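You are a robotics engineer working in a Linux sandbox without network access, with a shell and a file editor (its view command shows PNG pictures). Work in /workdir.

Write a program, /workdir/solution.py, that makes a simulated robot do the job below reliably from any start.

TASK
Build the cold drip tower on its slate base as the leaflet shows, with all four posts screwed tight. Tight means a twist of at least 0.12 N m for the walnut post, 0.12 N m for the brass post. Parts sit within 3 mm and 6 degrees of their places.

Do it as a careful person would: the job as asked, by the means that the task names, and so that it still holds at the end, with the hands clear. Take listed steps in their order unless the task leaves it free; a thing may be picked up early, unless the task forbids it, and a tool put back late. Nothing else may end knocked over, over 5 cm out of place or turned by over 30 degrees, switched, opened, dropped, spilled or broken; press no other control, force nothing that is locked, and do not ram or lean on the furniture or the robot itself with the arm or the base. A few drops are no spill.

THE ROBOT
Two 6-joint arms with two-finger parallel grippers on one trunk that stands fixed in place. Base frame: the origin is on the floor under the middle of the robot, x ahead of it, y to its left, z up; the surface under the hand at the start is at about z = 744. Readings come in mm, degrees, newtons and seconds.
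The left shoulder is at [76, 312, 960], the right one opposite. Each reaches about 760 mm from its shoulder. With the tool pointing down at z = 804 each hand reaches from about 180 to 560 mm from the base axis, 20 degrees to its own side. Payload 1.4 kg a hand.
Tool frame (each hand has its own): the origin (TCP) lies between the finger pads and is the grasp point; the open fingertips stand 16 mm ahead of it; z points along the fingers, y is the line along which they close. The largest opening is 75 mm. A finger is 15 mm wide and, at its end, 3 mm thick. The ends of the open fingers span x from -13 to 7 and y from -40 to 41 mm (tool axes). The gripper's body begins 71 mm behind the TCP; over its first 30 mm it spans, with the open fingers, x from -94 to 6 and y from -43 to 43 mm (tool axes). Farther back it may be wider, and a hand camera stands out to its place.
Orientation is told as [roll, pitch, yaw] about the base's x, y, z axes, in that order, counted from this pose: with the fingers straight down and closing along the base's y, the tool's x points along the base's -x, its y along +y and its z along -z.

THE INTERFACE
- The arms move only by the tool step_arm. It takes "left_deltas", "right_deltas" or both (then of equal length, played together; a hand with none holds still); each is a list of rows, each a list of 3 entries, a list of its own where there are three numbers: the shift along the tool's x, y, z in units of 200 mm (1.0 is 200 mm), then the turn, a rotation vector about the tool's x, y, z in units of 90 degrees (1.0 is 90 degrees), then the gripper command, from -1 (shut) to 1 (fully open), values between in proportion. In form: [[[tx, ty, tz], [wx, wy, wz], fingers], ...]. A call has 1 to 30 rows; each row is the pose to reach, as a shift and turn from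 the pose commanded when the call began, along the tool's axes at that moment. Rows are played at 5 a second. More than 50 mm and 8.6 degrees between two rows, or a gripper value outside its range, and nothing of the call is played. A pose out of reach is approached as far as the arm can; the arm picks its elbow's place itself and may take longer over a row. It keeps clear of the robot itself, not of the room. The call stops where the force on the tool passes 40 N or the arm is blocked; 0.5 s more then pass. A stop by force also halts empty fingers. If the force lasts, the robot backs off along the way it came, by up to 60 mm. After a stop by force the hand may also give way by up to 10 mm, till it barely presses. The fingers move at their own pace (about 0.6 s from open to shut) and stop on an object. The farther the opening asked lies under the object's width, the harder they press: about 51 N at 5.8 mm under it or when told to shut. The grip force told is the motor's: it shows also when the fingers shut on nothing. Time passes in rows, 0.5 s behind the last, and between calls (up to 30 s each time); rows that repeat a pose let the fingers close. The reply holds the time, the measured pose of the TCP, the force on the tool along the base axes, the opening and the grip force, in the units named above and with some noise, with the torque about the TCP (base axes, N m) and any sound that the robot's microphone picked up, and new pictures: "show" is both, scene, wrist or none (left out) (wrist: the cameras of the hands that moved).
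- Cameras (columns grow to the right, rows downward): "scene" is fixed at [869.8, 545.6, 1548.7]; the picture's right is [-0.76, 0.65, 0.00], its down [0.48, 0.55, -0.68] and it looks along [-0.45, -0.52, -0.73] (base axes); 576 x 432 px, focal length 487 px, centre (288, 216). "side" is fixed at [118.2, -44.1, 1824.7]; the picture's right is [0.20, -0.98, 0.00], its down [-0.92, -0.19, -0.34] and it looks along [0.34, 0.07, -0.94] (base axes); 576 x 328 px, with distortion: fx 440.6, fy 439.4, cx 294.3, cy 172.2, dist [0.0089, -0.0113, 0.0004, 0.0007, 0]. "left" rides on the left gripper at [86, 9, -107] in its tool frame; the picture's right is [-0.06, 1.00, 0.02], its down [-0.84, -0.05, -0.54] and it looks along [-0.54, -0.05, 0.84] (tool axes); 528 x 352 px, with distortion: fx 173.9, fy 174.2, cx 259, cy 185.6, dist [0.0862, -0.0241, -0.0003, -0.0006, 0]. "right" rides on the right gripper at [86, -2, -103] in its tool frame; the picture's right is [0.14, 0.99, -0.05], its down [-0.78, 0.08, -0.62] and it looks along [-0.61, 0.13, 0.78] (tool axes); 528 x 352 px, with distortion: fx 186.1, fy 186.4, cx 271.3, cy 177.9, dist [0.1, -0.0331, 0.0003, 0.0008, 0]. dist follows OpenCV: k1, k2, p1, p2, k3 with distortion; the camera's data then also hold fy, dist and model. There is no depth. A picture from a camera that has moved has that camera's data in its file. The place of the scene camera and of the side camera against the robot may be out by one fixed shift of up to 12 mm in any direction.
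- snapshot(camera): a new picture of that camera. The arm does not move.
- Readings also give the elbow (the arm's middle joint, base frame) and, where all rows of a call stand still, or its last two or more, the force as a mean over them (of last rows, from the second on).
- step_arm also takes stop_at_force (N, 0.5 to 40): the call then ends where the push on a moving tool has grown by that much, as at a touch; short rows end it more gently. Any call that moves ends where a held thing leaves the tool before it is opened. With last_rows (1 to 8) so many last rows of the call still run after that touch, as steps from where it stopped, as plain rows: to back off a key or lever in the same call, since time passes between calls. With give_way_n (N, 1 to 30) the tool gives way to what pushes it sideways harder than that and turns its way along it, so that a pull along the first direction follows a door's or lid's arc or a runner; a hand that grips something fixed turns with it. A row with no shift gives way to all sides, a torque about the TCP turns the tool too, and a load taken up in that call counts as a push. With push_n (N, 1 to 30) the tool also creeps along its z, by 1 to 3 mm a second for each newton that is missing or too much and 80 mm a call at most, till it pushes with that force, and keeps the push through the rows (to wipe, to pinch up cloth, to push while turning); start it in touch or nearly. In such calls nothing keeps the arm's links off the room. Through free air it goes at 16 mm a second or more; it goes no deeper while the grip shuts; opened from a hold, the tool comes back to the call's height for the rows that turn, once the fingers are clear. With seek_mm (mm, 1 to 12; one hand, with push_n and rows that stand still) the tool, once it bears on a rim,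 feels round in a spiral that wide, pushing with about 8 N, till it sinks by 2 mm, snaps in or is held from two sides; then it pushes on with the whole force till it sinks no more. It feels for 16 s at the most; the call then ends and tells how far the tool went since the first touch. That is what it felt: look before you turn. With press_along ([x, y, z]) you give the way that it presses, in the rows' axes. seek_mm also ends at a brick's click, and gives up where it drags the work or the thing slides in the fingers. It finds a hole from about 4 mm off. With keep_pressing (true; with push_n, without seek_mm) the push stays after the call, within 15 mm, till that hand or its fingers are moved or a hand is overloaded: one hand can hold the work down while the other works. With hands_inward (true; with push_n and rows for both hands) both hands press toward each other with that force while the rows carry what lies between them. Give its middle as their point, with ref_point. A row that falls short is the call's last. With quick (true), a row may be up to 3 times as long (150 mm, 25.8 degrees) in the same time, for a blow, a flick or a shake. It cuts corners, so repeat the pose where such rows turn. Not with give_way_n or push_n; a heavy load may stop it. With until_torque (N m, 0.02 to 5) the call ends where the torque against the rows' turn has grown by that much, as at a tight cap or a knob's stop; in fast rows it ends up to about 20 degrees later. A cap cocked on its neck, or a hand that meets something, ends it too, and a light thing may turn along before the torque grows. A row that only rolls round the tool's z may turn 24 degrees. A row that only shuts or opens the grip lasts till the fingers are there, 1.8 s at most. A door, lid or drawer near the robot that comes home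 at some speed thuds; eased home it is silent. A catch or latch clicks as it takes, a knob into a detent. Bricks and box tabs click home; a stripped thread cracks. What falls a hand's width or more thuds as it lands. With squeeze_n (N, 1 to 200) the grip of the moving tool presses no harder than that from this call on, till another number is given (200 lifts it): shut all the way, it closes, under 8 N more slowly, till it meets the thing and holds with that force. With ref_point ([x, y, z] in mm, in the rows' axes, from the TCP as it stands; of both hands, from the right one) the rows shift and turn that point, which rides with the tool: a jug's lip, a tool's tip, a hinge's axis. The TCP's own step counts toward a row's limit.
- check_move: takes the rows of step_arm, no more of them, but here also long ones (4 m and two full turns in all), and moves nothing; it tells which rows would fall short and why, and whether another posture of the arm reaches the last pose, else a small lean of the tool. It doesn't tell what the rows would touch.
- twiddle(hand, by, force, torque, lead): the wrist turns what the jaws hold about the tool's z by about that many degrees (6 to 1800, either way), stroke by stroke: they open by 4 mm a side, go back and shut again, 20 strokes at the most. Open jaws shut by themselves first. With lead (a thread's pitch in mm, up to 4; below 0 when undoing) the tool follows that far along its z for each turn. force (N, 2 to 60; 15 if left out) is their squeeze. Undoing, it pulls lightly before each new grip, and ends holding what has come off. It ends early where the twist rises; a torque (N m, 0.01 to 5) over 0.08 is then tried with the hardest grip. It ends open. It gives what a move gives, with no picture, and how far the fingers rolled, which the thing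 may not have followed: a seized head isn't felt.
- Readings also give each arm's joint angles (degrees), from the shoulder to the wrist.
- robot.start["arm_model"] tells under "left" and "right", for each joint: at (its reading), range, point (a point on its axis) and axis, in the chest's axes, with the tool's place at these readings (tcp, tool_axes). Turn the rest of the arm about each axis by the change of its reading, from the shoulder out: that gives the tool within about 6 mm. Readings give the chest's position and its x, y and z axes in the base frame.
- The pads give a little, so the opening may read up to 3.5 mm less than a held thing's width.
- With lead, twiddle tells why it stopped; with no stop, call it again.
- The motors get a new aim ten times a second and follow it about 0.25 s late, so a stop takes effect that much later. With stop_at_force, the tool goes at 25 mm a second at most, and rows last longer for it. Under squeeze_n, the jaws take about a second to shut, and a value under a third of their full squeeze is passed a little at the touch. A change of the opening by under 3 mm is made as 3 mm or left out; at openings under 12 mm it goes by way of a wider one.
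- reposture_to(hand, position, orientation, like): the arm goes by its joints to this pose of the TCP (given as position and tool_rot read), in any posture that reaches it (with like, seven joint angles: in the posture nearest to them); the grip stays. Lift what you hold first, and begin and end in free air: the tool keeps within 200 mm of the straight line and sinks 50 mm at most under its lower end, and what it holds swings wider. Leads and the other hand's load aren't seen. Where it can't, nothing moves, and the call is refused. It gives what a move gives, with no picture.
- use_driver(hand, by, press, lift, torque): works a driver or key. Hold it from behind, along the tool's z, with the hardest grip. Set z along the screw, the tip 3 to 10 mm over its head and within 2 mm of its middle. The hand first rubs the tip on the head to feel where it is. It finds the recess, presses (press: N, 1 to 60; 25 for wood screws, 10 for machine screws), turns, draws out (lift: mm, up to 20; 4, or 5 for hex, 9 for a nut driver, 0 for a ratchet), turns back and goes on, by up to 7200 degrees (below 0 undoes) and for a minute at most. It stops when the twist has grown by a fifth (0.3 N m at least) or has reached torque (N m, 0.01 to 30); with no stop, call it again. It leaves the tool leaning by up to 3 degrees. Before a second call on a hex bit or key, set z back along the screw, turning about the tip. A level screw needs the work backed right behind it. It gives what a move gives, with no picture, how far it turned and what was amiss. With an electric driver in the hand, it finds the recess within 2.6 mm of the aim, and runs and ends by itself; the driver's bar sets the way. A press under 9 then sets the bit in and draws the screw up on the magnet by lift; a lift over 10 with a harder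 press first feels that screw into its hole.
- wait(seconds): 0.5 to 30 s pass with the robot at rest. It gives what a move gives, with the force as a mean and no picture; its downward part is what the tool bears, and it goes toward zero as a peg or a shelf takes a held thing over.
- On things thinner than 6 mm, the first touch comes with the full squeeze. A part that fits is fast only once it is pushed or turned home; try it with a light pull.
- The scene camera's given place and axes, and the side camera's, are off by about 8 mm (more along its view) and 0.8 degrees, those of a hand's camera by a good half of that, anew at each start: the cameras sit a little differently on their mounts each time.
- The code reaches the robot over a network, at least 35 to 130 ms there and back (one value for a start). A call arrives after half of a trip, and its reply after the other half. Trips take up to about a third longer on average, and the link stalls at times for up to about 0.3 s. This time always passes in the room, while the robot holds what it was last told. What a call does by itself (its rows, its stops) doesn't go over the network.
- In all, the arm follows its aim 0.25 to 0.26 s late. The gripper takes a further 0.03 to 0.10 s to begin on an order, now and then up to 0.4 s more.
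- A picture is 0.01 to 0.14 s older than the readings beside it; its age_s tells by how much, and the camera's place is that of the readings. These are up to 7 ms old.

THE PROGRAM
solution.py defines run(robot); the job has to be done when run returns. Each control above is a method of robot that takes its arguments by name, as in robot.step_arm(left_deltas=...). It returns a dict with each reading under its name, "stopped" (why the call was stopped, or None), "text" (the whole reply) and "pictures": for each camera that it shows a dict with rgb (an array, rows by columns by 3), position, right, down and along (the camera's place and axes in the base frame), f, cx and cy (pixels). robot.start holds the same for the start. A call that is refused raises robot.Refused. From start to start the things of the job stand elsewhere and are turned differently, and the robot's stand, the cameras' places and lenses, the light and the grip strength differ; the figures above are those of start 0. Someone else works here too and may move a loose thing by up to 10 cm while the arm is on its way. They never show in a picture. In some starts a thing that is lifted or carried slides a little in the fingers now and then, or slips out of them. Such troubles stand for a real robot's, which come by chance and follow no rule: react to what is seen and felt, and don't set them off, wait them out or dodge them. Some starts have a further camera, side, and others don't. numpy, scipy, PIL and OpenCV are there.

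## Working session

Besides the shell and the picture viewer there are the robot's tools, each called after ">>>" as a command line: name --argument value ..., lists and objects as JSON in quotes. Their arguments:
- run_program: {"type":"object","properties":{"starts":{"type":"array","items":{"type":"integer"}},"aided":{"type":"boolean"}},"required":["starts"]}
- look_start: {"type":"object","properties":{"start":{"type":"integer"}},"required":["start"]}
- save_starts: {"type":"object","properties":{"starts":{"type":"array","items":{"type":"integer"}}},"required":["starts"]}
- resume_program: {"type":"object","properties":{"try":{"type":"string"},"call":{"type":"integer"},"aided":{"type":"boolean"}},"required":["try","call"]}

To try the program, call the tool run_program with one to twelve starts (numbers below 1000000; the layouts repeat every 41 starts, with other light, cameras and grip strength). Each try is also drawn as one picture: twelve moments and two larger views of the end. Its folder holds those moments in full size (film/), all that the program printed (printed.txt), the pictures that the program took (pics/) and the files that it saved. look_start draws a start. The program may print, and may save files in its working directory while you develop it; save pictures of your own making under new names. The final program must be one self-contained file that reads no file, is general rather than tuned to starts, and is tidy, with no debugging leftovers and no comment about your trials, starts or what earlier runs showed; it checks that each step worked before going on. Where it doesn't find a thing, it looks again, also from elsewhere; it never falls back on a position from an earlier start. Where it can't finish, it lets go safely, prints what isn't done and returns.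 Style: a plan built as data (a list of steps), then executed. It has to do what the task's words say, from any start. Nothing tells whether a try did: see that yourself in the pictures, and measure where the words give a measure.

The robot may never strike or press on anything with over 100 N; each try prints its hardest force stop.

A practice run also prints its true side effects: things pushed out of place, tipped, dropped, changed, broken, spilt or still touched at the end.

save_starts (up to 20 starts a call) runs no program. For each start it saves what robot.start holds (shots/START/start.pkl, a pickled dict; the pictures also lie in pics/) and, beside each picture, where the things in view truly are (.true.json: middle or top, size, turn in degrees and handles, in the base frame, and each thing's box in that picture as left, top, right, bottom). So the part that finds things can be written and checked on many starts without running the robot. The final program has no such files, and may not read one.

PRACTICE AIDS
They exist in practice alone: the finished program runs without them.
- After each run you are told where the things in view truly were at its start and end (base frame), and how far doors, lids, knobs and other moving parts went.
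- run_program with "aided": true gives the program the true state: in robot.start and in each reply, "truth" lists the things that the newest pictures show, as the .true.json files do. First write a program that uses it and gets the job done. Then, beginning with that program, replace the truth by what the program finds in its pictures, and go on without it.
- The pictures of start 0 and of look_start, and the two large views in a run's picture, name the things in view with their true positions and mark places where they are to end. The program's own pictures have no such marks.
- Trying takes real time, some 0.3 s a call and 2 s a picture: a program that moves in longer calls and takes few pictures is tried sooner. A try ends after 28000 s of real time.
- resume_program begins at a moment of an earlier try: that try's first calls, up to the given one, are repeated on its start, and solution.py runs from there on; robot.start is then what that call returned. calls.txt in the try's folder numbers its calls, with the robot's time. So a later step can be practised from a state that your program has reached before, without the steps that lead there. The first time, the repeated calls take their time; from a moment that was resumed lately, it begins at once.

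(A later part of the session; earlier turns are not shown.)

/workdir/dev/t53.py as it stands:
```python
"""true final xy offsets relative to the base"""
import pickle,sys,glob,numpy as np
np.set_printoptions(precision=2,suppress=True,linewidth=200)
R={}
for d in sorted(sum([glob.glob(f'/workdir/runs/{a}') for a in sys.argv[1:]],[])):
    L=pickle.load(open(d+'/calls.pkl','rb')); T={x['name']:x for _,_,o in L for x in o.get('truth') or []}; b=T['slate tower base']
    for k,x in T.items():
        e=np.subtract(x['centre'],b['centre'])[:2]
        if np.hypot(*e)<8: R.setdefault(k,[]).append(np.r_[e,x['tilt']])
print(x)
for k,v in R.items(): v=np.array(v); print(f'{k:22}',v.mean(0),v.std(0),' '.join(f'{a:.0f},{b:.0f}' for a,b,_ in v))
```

```bash
cd /workdir; ls; ls runs | tail -12; grep -E "FAIL|CRASH|STOP|END r|SEEK|SETD|ASIDE" runs/029*/say.txt | cut -c1-220
```

```text
dev
pics
runs
shots
solution.py
src
start0
tmp
028_start368
029_start330
029_start334
029_start335
029_start336
029_start341
029_start343
029_start356
029_start360
029_start363
029_start386
off
runs/029_start330/say.txt:[1229 1789s] SEEK ['amber glass'] [ 385.97 -229.42  792.34] -> [('amber_glass', array([ 392., -198.,  760.]), 0)]
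runs/029_start330/say.txt:[1262 1846s] FAILED the amber glass is not seen where it should be in carry_out>bring>put>look>expect
runs/029_start330/say.txt:[1835 2733s] FAILED the brass post is not seen where it should be in carry_out>bring>put>arrive>expect
runs/029_start330/say.txt:[1857 2773s] SEEK ['slate base'] [394.46  -1.4  750.53] -> []
runs/029_start330/say.txt:[1947 2903s] END real 3509 cpu 281
runs/029_start334/say.txt:[1706 2441s] END real 3131 cpu 189
runs/029_start335/say.txt:[517 732s] SEEK ['white filter'] [ 343.91 -253.34  797.27] -> [('white_filter', array([ 284., -354.,  759.]), 0)]
runs/029_start335/say.txt:[1751 2465s] END real 3060 cpu 223
runs/029_start336/say.txt:[648 874s] FAILED the glass server does not sit in its place in carry_out>bring
runs/029_start336/say.txt:[677 927s] FAILED the glass server does not sit in its place in carry_out>bring
runs/029_start336/say.txt:[1489 2015s] SEEK ['drip spreader'] [ 458.69 -352.31  765.36] -> [('drip_spreader', array([ 433., -296.,  758.]), 0)]
runs/029_start336/say.txt:[1860 2528s] SEEK ['brass finial'] [ 454.88 -553.98  754.74] -> []
runs/029_start336/say.txt:[2039 2776s] SEEK ['brass finial'] None -> [('brass_finial', array([620., 235., 758.]), 0)]
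runs/029_start336/say.txt:[2096 2854s] END real 3452 cpu 250
runs/029_start341/say.txt:[1502 2129s] FAILED the right arm was stopped: stopped in row 11 (right hand): the held thing left the tool; the commanded pose is now the measured one in carry_out>bring>lift>glide>follow>move
runs/029_start341/say.txt:[1526 2154s] SEEK ['blue glass'] [ 389.4  -358.95  839.26] -> [('blue_glass', array([ 386., -358.,  755.]), 0)]
runs/029_start341/say.txt:[1591 2277s] FAILED the drip nozzle is not seen where it should be in carry_out>bring>take>expect
runs/029_start341/say.txt:[1611 2304s] SEEK ['drip nozzle'] [ 196.14 -405.95  795.09] -> [('drip_nozzle', array([ 196., -403.,  755.]), 0)]
runs/029_start341/say.txt:[1658 2388s] FAILED the drip nozzle is not seen where it should be in carry_out>bring>put>press_home>expect
runs/029_start341/say.txt:[1703 2465s] SEEK ['drip nozzle'] [294.44   6.31 784.18] -> [('drip_nozzle', array([289.,   0., 760.]), 93)]
runs/029_start341/say.txt:[1706 2473s] FAILED no hand can take the drip nozzle to its place in carry_out>bring>take
runs/029_start341/say.txt:[1709 2478s] FAILED no hand can take the drip nozzle to its place in carry_out>bring>take
runs/029_start341/say.txt:[1712 2482s] FAILED no hand can take the drip nozzle to its place in carry_out>bring>take
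runs/029_start341/say.txt:[1715 2485s] FAILED no hand can take the drip nozzle to its place in carry_out>bring>take
runs/029_start341/say.txt:[1718 2489s] FAILED no hand can take the drip nozzle to its place in carry_out>bring>take
runs/029_start341/say.txt:[1721 2493s] FAILED no hand can take the drip nozzle to its place in carry_out>bring>take
runs/029_start341/say.txt:[1724 2497s] FAILED no hand can take the drip nozzle to its place in carry_out>bring>take
runs/029_start341/say.txt:[1727 2501s] FAILED no hand can take the drip nozzle to its place in carry_out>bring>take
runs/029_start341/say.txt:[1730 2505s] FAILED no hand can take the drip nozzle to its place in carry_out>bring>take
runs/029_start341/say.txt:[1733 2510s] FAILED no hand can take the drip nozzle to its place in carry_out>bring>take
runs/029_start341/say.txt:[1736 2514s] FAILED no hand can take the drip nozzle to its place in carry_out>bring>take
runs/029_start341/say.txt:[1739 2518s] STOPPED no hand can take the drip nozzle to its place
runs/029_start341/say.txt:[1741 2524s] END real 3053 cpu 263
runs/029_start343/say.txt:[1262 1804s] SEEK ['blue glass'] [ 389.96 -122.44  787.39] -> [('blue_glass', array([ 497., -245.,  754.]), 0)]
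runs/029_start343/say.txt:[1872 2721s] FAILED the left arm was stopped: stopped in row 8 (left hand): the held thing left the tool; the commanded pose is now the measured one in carry_out>bring>lift>glide>follow>move
runs/029_start343/say.txt:[1898 2755s] SEEK ['brass finial'] [369.97 272.2  798.47] -> [('brass_finial', array([371., 274., 755.]), 0)]
runs/029_start343/say.txt:[1988 2906s] FAILED a move of the left arm is out of reach in carry_out>bring>put>arrive>park>go>travel>move>_rows
runs/029_start343/say.txt:[1992 2912s] SETDOWN
runs/029_start343/say.txt:[1999 2926s] FAILED no free way was found for the right arm in carry_out>recover>set_down>put>arrive>go>go
runs/029_start343/say.txt:[2101 3081s] END real 3749 cpu 281
runs/029_start356/say.txt:[362 524s] FAILED the left arm was stopped: stopped in row 9 (left hand): the held thing left the tool; the commanded pose is now the measured one in carry_out>bring>put>arrive>travel>move
runs/029_start356/say.txt:[402 582s] SEEK ['walnut post'] [385.06  59.73 872.82] -> [('walnut_post', array([374., 121., 760.]), 0)]
runs/029_start356/say.txt:[1269 1771s] FAILED the second brass post did not come tight in carry_out>screw
runs/029_start356/say.txt:[1442 2010s] SEEK ['walnut cover'] [ 359.19 -297.29  778.75] -> [('walnut_cover', array([ 433., -399.,  760.]), 0)]
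runs/029_start356/say.txt:[1605 2259s] SETDOWN
runs/029_start356/say.txt:[1916 2687s] FAILED the walnut cover is not seen where it should be in carry_out>bring>examine>expect
runs/029_start356/say.txt:[1948 2759s] SEEK ['brass finial'] [397.21 247.15 770.64] -> [('brass_finial', array([358., 278., 760.]), 0)]
runs/029_start356/say.txt:[2065 2930s] END real 3515 cpu 239
runs/029_start360/say.txt:[1177 1760s] SEEK ['white filter'] [ 313.86 -110.12  780.84] -> [('white_filter', array([ 228., -185.,  747.]), 0)]
runs/029_start360/say.txt:[1461 2200s] SEEK ['brass finial'] [182.18 459.19 750.37] -> [('brass_finial', array([292., 382., 741.]), 1)]
runs/029_start360/say.txt:[1788 2668s] END real 3449 cpu 232
runs/029_start363/say.txt:[1848 2662s] END real 3358 cpu 209
runs/029_start386/say.txt:[661 921s] FAILED the glass server does not sit in its place in carry_out>bring
runs/029_start386/say.txt:[1488 2055s] FAILED no hand can take the short deck to its place in carry_out>bring>take
runs/029_start386/say.txt:[1491 2057s] FAILED no hand can take the short deck to its place in carry_out>bring>take
runs/029_start386/say.txt:[1494 2060s] FAILED no hand can take the short deck to its place in carry_out>bring>take
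runs/029_start386/say.txt:[1497 2062s] FAILED no hand can take the short deck to its place in carry_out>bring>take
runs/029_start386/say.txt:[1798 2523s] FAILED the fingers did not get round the drip nozzle in carry_out>bring>take
runs/029_start386/say.txt:[1823 2564s] FAILED the fingers did not get round the drip nozzle in carry_out>bring>take
runs/029_start386/say.txt:[1960 2782s] SEEK ['brass finial'] [423.35 449.07 747.2 ] -> [('brass_finial', array([428., 380., 743.]), 0)]
runs/029_start386/say.txt:[2134 3047s] END real 3824 cpu 298
```

```bash
cd /workdir; python3 dev/t53.py '029*' | cut -c1-260
```

```text
{'name': 'walnut post', 'centre': [363.0, 54.0, 806.0], 'size': [20.0, 20.0, 110.0], 'yaw': 27.0, 'tilt': 0, 'foot_top_z': [751.0, 861.0]}
slate tower base       [0. 0. 0.] [0. 0. 0.] 0,0 0,0 0,0 0,0 0,0 0,0 0,0 0,0 0,0 0,0
cork coaster           [0.5 0.  0. ] [0.67 0.45 0.  ] 0,0 1,1 1,0 1,0 1,0 1,0 -1,0 1,0 0,-1 0,0
glass server           [-0.1  0.   0. ] [1.04 0.63 0.  ] -2,0 0,1 0,-1 -1,1 0,-1 1,0 0,0 0,0 -1,0 2,0
long deck              [0. 0. 0.] [0. 0. 0.] 0,0 0,0 0,0 0,0 0,0 0,0 0,0 0,0 0,0 0,0
short deck             [-0.2  0.   0. ] [0.4  0.45 0.  ] -1,0 0,0 0,0 0,0 0,0 0,0 -1,0 0,-1 0,0 0,1
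black seat ring        [-0.2  0.1  0. ] [0.6 0.7 0. ] -1,-1 0,1 0,0 0,0 0,1 1,0 -1,0 0,-1 0,0 -1,1
amber grounds glass    [-0.1  0.   0. ] [0.94 1.18 0.  ] -1,-2 -1,1 0,1 0,0 0,2 1,-1 -1,0 0,-1 2,-1 -1,1
white filter           [0. 0. 0.] [1.   1.18 0.  ] -1,-2 -1,1 1,1 0,0 0,2 1,-1 -1,0 0,-1 2,-1 -1,1
drip spreader          [0.2 0.3 0. ] [0.6 1.1 0. ] 0,-1 0,2 0,1 0,0 0,2 1,-1 0,0 1,0 1,-1 -1,1
blue water glass       [-1.2 -0.5  0. ] [0.75 0.5  0.  ] -2,-1 -1,-1 0,0 -1,0 0,0 -2,-1 -2,-1 -1,-1 -1,0 -2,0
drip nozzle            [-1.33 -0.56  0.  ] [0.67 0.5  0.  ] -2,-1 -1,-1 0,0 -1,0 -2,-1 -2,-1 -1,-1 -1,0 -2,0
walnut cover           [-1.56 -0.56  0.  ] [0.68 0.5  0.  ] -3,-1 -1,0 -1,-1 -2,0 -2,-1 -1,-1 -1,0 -1,-1 -2,0
```

```bash
cd /workdir; cat src/i_building.py
```

```text
# ---------------------------------------------------------------- building

ATTEMPTS = 14
FEELING = [1.0, 1.8, 1.4, 2.4, 1.8, 3.0]
HOVER = 8.0
MOST_LOAD = 36.0
CLEAR_SHARE = 0.56
MOST_TURNS = 7
LIGHT_SQUEEZE, FIRM_SQUEEZE = 17, 42
TIGHT_TWIST, AMPLE_TWIST = 0.13, 0.16


class Builder:
    """Carries out the steps of the plan."""

    def __init__(self, robot):
        self.world = World(robot.start)
        self.arms = Arms(robot, self.world)
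        self.planner = Planner(self.world, self.arms)
        self.watcher = Watcher(self.world, self.arms, self.planner)
        self.built = {}
        self.grasp = None

    def begin(self):
        self.watcher.survey([step.shape for step in PLAN])
        self.built["base"] = base = self.world.base
        if base.pose[0, 0] < 0:
            base.pose = base.pose @ turn(EZ, 180)

    def carry_out(self, step):
        """Do one step; each failure is followed by a fresh and somewhat different attempt."""
        failures, mended = [], 0
        for _ in range(ATTEMPTS):
            self.planner.whim = min(len(failures), 4)
            self.watcher.least_share = LEAST_SHARE - 0.03 * min(len(failures), 5)
            try:
                if len(failures) > mended:
                    mended = len(failures)
                    self.recover(failures)
                if step.name not in self.built:
                    self.bring(step)
                if step.name in self.built:
                    if step.screwed:
                        self.screw(step)
                    return
            except Failed as failure:
                failures.append(failure)
        raise failures[-1] if failures else Failed(f"no hand can bring the {step.name} to its place")

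    def seat_of(self, step):
        """The step's seat; where no fit guides the part, it lies halfway from its support's middle to the tower's."""
        scale, supports = self.world.scale, [self.built[name] for name in step.on]
        place = np.array([step.x, 0, step.z]) * scale
        if not step.entry:
            place[:2] += inverse(supports[0].pose)[:2, 3] / 2
        return Seat(supports, shift(place), step.entry * scale, step.clear * scale, step.drop, step.snug,
                    leeway=1.4 + 0.2 * self.planner.whim, probe=12 if step.screwed else 7, beyond=step.beyond)

    def loose(self):
        return [t for t in self.world.things if t.shape in GRIPS and t not in self.built.values()]

    def misfit(self, thing, seat):
        """How far a thing is beside and above a seat, and by what angle it is askew."""
        pose = inverse(self.world.goal(seat)) @ self.world.pose_of(thing, self.arms.postures)
        offset = rotated(self.world.goal(seat), pose[:3, 3])
        turned = 0 if thing.shape.round else abs((heading(pose[:, 0]) + 90) % 180 - 90)
        return norm(offset[:2]), offset[2], max(lean(pose), turned)

    def is_seated(self, thing, seat, proud=0.0, strictness=1.0):
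        beside, above, askew = strictness * (self.misfit(thing, seat) - proud * EY)
        return (beside < (3.2 if seat.entry else seat.leeway + 0.2)
                and -(6 + proud) * strictness < above < max(2.5, 0.12 * seat.entry) and askew < 4.5)

    def bring(self, step):
        """Carry the step's part to its seat or to a resting place on the way, or set aside a part that hinders this."""
        seat = self.seat_of(step)
        spares = [self.seat_of(later) for later in PLAN[PLAN.index(step) + 1:][:1] if later.shape is step.shape]
        grasp = self.grasp or self.choose(step.shape, seat, spares)
        thing, proud = grasp.thing, step.drop if step.screwed else 0
        if self.grasp:
            self.put()
        elif thing.seat and thing.seat.snug and not self.is_seated(thing, seat):
            grasp.seat = seat
            self.take(grasp)
            self.press_home([grasp.hand])
        elif not self.is_seated(thing, seat, proud):
            self.lift(self.take(grasp))
            self.put()
        final = grasp.seat.supports == seat.supports and norm((grasp.seat.pose - seat.pose)[:3, 3]) < 5
        if final and not seat.entry:
            self.attach(thing, seat, 0, (2, 2, 0.3, 0.1, 0.1, 0.1), sure=False)
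            self.watcher.gauge(thing)
        elif final:
            for strictness in (2, 1.4):
                if not self.is_seated(thing, seat, proud, strictness):
                    self.watcher.examine(thing)
        if thing.shape is not step.shape:
            self.world.reset(thing, self.world.pose_of(thing), FOUND_SPREAD)
        elif self.is_seated(thing, seat, proud):
            self.built[step.name] = thing
            self.attach(thing, seat, 0, (0.7, 0.7, 0.4 + proud / 2, 0.2, 0.2, 0.4))
            thing.pose = raised(thing.pose, proud)
        elif final:
            raise Failed(f"the {step.name} does not sit in its place")

    def inspect(self, grasp):
        eye = (self.world.pose_of(grasp.thing) @ grasp.way[0] @ self.world.mounts[grasp.hand])[:3, 3]
        return self.watcher.inspect(grasp.thing, grasp.hand, [eye], self.loose())

    def choose(self, shape, seat, spares):
        """A grasp of a loose part of this shape, or of one in its way, that has just been seen from nearby."""
        for _ in range(4):
            things = [t for t in self.loose() if t.shape is shape]
            if not things:
                self.watcher.seek([shape])
                if all(t.shape is not shape for t in self.loose()):
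                    self.world.phantoms = []
                    break
                continue
            grasp = max((self.planner.grasp(t, seat, spares) for t in things),
                        key=lambda grasp: grasp.merit + 100 * bool(grasp.thing.seat))
            if self.inspect(grasp):
                aside = self.planner.clearing(grasp.thing, [t for t in self.loose() if t is not grasp.thing])
                if not aside:
                    return self.planner.grasp(grasp.thing, seat, spares)
                if self.inspect(aside):
                    return self.planner.grasp(aside.thing, aside.seat)
        raise Failed(f"the {shape.name} was not found")

    def take(self, grasp):
        """Close the fingers on a thing; returns the tool's way out with it."""
        world, arms, thing, hand, grip = self.world, self.arms, grasp.thing, grasp.hand, grasp.grip
        if not np.isfinite(grasp.merit):
            raise Failed(f"no hand can take the {thing.shape.name} to its place")

        def stance(back=0.0):
            return backed(world.pose_of(thing) @ grasp.way[0], back)

        def miss():
            return twist_between(np.eye(4), inverse(arms.tool(hand)) @ stance())

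        self.watcher.park(OTHER[hand])
        arms.grip(hand, grip.opening(world.scale, PICK_SPARE))
        self.watcher.go(hand, stance(BACK))
        self.watcher.expect([hand], [thing])
        arms.glide(hand, stance(BACK - 12), stance(16))
        arms.settle(hand, stance(16), learning=0.3)
        self.watcher.expect([hand], [thing])
        arms.glide(hand, stance(10), stance(), step=4)
        for rise, allowed in ((0, 1.5), (0, 2.2), (0, 3.5), (2, 3.5), (2, 4.5)):
            arms.settle(hand, raised(stance(), rise))
            if norm((raised(stance(), rise) - arms.tool(hand))[:3, 3]) < allowed and miss()[2] < 3 + self.planner.whim / 2:
                break
        else:
            raise Failed(f"the fingers did not get round the {thing.shape.name}")
        width = arms.grip(hand, 0, squeeze_n=grip.squeeze)
        if abs(width - grip.width * world.scale) > 4:
            raise Failed(f"the fingers did not close on the {thing.shape.name}")
        way = world.pose_of(thing) @ grasp.way
        held = twisted(np.eye(4), miss() * (1, 0, 1, 0, 1, 0)) @ inverse(grasp.way[0])
        spread = (1.5, 1.2, 1.5, 4, 2, 3) if grip.aside else (1.5, 0.6, 1.5, 1, 2.5, 1)
        world.reset(thing, held, spread, shift(EZ * grip.bite - held[:3, 3]), holder=hand)
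        self.grasp = grasp
        return way

    def lift(self, way):
        self.arms.glide(self.grasp.hand, *way[1:], step=5)
        self.check_grip()
        self.watcher.expect([self.grasp.hand], [self.grasp.thing])

    def is_gripping(self):
        return self.arms.postures[self.grasp.hand].opening > self.grasp.grip.width * self.world.scale - 5

    def check_grip(self):
        if not self.is_gripping():
            raise Failed(f"the {self.grasp.thing.shape.name} slipped out of the fingers")

    def tool_for(self, near, height):
        """The tool's pose that brings the held thing to this height over its seat, turned as little as may be from `near`."""
        thing, seat = self.grasp.thing, self.grasp.seat
        goal = shift(np.r_[seat.beyond * unit(near[:2, 2]), height]) @ self.world.goal(seat)
        pose = aligned(near @ thing.pose, goal[:3, 2])
        if not thing.shape.round:
            pose = goal @ turn(EZ, 180 * (pose[:3, 0] @ goal[:3, 0] < 0))
        return shift(goal[:3, 3] - pose[:3, 3]) @ pose @ inverse(thing.pose)

    def look(self, hands, doubt=0.0):
        """Fit the held thing, which may have slid, and its seat; returns the least of their shares."""
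        thing = self.grasp.thing
        self.check_grip()
        self.world.loosen(thing.slot, doubt * np.array((1.5, 0.2, 1.5, 0.5, 2, 0.5)), shift(-thing.pose[:3, 3]))
        return self.watcher.expect(hands, [thing] + self.grasp.seat.supports)

    def watch_way(self, hand, seat, way, eyes=()):
        """Bring the other hand to watch this one's way into a seat; returns whether that was possible."""
        return self.watcher.watch(OTHER[hand], raised(self.world.goal(seat), seat.entry + 8)[:3, 3],
                                  [(way[-2] @ self.world.mounts[hand])[:3, 3], *eyes], 25,
                                  other_way=[*way, raised(way[0], 15), backed(way[-1], BACK)])

    def arrive(self, hand, seat, way):
        """Bring the hand to the start of its way in, and the other hand to watch; returns those that can see."""
        world, watcher, other = self.world, self.watcher, OTHER[hand]
        start = inverse(world.goal(seat)) @ way[0]
        if self.watch_way(hand, seat, way):
            watcher.expect([other], seat.supports)
            corners = watcher.route(hand, world.goal(seat) @ start)
            if corners:
                self.arms.travel(hand, corners)
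                return [hand, other]
        watcher.park(other)
        watcher.go(hand, world.goal(seat) @ start)
        return [hand, other] if self.watch_way(hand, seat, way) else [hand]

    def put(self):
        """Lower the held thing into its seat under the eyes of both cameras, or set it down if it is held amiss."""
        arms, hand, seat = self.arms, self.grasp.hand, self.grasp.seat
        way = self.planner.way_in(self.grasp.thing, seat)
        if way is None:
            return self.set_down()
        hands = self.arrive(hand, seat, way)
        self.look(hands, doubt=1)
        if seat.clear:
            way = way @ inverse(way[-1]) @ self.tool_for(way[-1], seat.drop)
            arms.settle(hand, way[0], learning=0.4)
            self.look(hands)
            arms.glide(hand, *way[1:-2])
        self.press_home(self.enter(way, hands))

    def enter(self, way, hands):
        """Line the held thing up over its seat and feel it in; returns the hands that watch it then."""
        arms, thing, hand, seat = self.arms, self.grasp.thing, self.grasp.hand, self.grasp.seat
        touch, lead = seat.entry or seat.drop, np.zeros(3)

        def tool(height=0.0):
            return self.tool_for(way[-1], touch + height)

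        arms.settle(hand, tool(HOVER + 5), learning=0.75)
        unclear = self.look(hands) < CLEAR_SHARE
        for count, radius in enumerate(FEELING):
            arms.settle(hand, tool(HOVER), learning=0.25)
            if (count in (2, 4) or unclear and not count) and self.watch_way(hand, seat, way, [arms.views[OTHER[hand]].eye]):
                hands = [hand, OTHER[hand]]
                self.look(hands, doubt=1)
            self.look(hands)
            if self.misfit(thing, seat)[0] > min(2, seat.leeway + seat.entry):
                arms.settle(hand, tool(HOVER), learning=0.25)
                self.look(hands)
            if seat.entry > seat.drop:
                arms.feel(hand, tool(), HOVER, seat.probe, radius)
            else:
                arms.lower(hand, shift(lead) @ tool(-seat.entry), seat.entry + HOVER, max(1.5, 0.7 * seat.leeway - seat.drop))
            load = 0
            for _ in range(3 * seat.snug):
                load = arms.lower(hand, tool(), -6, 10, max(load, 0))
            self.look(hands, doubt=0.4)
            if self.has_entered(thing, seat):
                return hands
            miss = self.world.pose_of(thing, arms.postures) - self.world.goal(seat)
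            lead[:2] = np.clip(lead[:2] - 0.6 * miss[:2, 3], -3, 3)
        raise Failed(f"the {thing.shape.name} did not go into its place")

    def has_entered(self, thing, seat):
        beside, above, askew = self.misfit(thing, seat)
        above += thing.shape.round * thing.shape.radius * max(0, askew - 3) * RAD
        return (beside < seat.leeway and above < max(2.5, seat.drop + 0.85 * seat.leeway)
                or seat.entry > 0 and beside < 4 and above < max(seat.entry - 3, seat.entry / 2))

    def press_home(self, hands):
        """Bring a thing that has entered its seat all the way down, and let go."""
        arms, thing, hand, seat = self.arms, self.grasp.thing, self.grasp.hand, self.grasp.seat
        near, load = arms.tool(hand), MOST_LOAD / 3
        for extra in (2, 3, 3, 4, 6, 9) if seat.entry else ():
            above = self.misfit(thing, seat)[1]
            tool = self.tool_for(near, above)
            if seat.snug:
                load = arms.lower(hand, tool, 0, np.clip(above + extra, 1, 20), np.clip(load, 0, MOST_LOAD))
            elif above < 2 or (above < seat.drop + 1.5 and seat.drop > 3.5):
                break
            else:
                arms.lower(hand, tool, 0, min(20, above - seat.drop * (seat.drop > 8)), extra)
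            self.look(hands)
        if seat.entry and self.misfit(thing, seat)[1] > max(seat.entry - 4.5, seat.drop + 2.5, 4):
            raise Failed(f"the {thing.shape.name} jams above its place")
        self.let_go(thing, seat)
        arms.glide(hand, backed(arms.tool(hand), BACK), step=6)
        self.watcher.expect(hands, [thing])

    def attach(self, thing, seat, height, spread, sure=True):
        """Note that a thing stands, or is supposed to stand, at this height over a seat."""
        parent = seat.supports[0] if len(seat.supports) == 1 else seat.supports[0].parent
        pose = raised(self.world.goal(seat), height)
        self.world.reset(thing, inverse(self.world.pose_of(parent)) @ pose, spread, parent=parent)
        thing.seat = None if sure else seat

    def let_go(self, thing, seat):
        hand, above = thing.holder, self.misfit(thing, seat)[1]
        self.arms.grip(hand, self.planner.widest_opening(thing))
        self.arms.droops[hand], self.grasp = DROOP, None
        spread = np.array((1.2, 1.2, 2, 1.5, 1.5, 1)) / (1 + seat.snug)
        self.attach(thing, seat, np.clip(above, 0, 6) / 2, spread, sure=False)

    def screw(self, step):
        """Run a post down in light strokes, each begun with a firm twist, until that twist meets resistance."""
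        world, arms, post = self.world, self.arms, self.built[step.name]
        opening = GRIPS[post.shape][0].opening(world.scale, 22)
        hand, holds = self.planner.sweep(post, opening)

        def stroke():
            return shift(world.pose_of(post)[:3, 3]) @ holds

        def look():
            world.loosen(post.slot, (0, 0, 0.8, 0, 0, 0))
            world.loosen(world.base.slot, 2 * LOOSE_DRIFT)
            self.watcher.expect([hand], [post, post.parent])

        def twist():
            arms.follow(hand, stroke()[[1, 2, 2]])
            return arms.reply[hand + "_torque"][2]

        self.watcher.park(OTHER[hand])
        self.watcher.go(hand, backed(stroke()[0], BACK))
        arms.grip(hand, opening)
        look()
        idle = []
        for _ in range(3):
            arms.glide(hand, stroke()[0])
            idle.append(twist())
        arms.glide(hand, stroke()[0])
        resisted, turned = [], 0
        while sum(felt > AMPLE_TWIST for felt in resisted) < 2 and len(resisted) < 7 and turned < MOST_TURNS * 360:
            look()
            arms.grip(hand, 0, squeeze_n=FIRM_SQUEEZE + 3 * min(sum(felt < AMPLE_TWIST for felt in resisted), 3))
            felt = twist() - np.mean(idle)
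            resisted = resisted + [felt] if felt > AMPLE_TWIST / 2 else []
            if not resisted:
                arms.grip(hand, 0, squeeze_n=LIGHT_SQUEEZE)
                arms.follow(hand, stroke()[3:])
            arms.grip(hand, opening)
            back = stroke()[:2 if resisted else -1][::-1]
            arms.follow(hand, back)
            turned += STROKE_STEP * len(back)
        arms.glide(hand, backed(stroke()[0], BACK))
        look()
        self.watcher.examine(post)
        if len(resisted) < 2 or max(resisted) < TIGHT_TWIST or not self.is_seated(post, self.seat_of(step)):
            raise Failed(f"the {step.name} did not come tight")
        self.attach(post, self.seat_of(step), 0, (0.4, 0.4, 0.5, 0.2, 0.2, 0.4))

    def recover(self, failures):
        """Bring the hands into free air after a failure, and look for what has been lost."""
        world, arms, watcher, failure = self.world, self.arms, self.watcher, failures[-1]
        lost = None
        if self.grasp:
            thing, hand, seat = self.grasp.thing, self.grasp.hand, self.grasp.seat
            arms.grip(hand, 0)
            if not self.is_gripping():
                if self.misfit(thing, seat)[0] < 7:
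                    self.attach(thing, seat, 0, (3, 3, 3, 4, 4, 2), sure=False)
                else:
                    lost = thing.shape, watcher.middle(thing)
                    world.things.remove(thing)
                arms.droops[hand], self.grasp = DROOP, None
        for hand in SIDE:
            self.withdraw(hand)
        if lost:
            watcher.seek([lost[0]], lost[1])
        elif isinstance(failure, Missed) and failure.thing in self.built.values():
            if self.grasp:
                watcher.park(self.grasp.hand)
            watcher.seek([BASE], world.base.pose[:3, 3])
        elif isinstance(failure, Missed) and failure.thing in self.loose() and not (self.grasp or failure.thing.seat):
            watcher.forget(failure.thing)
            watcher.seek([failure.thing.shape], watcher.middle(failure.thing))
        elif self.grasp and len(failures) % 2 == 0:
            self.set_down()

    def withdraw(self, hand):
        arms, planner = self.arms, self.planner
        empty = hand in self.watcher.free_hands()
        if empty and arms.openings[hand] == 0:
            arms.grip(hand, min(FULL_OPENING, arms.postures[hand].opening + RELEASE_SPARE))
        if planner.clearance(hand, arms.joints(hand), planner.tool_balls(hand)) < 8:
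            poses = backed(arms.tool(hand), np.linspace(BACK, 8, 7)) if empty else raised(arms.tool(hand), np.linspace(LIFT, 5, 5))
            poses = poses[planner.room(hand, backward(self.world.stands[hand], poses)) > 1]
            if len(poses):
                arms.glide(hand, poses[0], step=6)

    def set_down(self):
        """Put the held thing on any free place: upright, or else lying or leaning so little that it rocks back."""
        thing = self.grasp.thing
        rocking = heading(np.array([thing.shape.height / 2, thing.shape.radius])) / 2
        for leaning, drop in product((0, 90) if thing.shape.slender else (0, rocking, -rocking), (0, 6)):
            for seat in self.planner.resting_places(thing, leaning, drop):
                if self.planner.way_in(thing, seat) is not None:
                    self.grasp.seat = seat
                    return self.put()
        raise Failed(f"no place was found to set the {thing.shape.name} down")

    def finish(self):
        """Leave the hands empty and clear of the work."""
        for _ in range(3):
            try:
                for hand in SIDE:
                    self.withdraw(hand)
                if self.grasp and self.is_gripping():
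                    self.set_down()
                for hand in SIDE:
                    self.watcher.park(hand)
                return
            except Failed as failure:
                print(f"While clearing the hands: {failure}.")


def run(robot):
    builder, steps = Builder(robot), list(PLAN)
    try:
        builder.begin()
        while steps:
            builder.carry_out(steps[0])
            steps.pop(0)
    except Failed as failure:
        print(f"Stopped, because {failure}. Not done: {', '.join(step.name for step in steps)}.")
    if builder.built:
        builder.finish()
```

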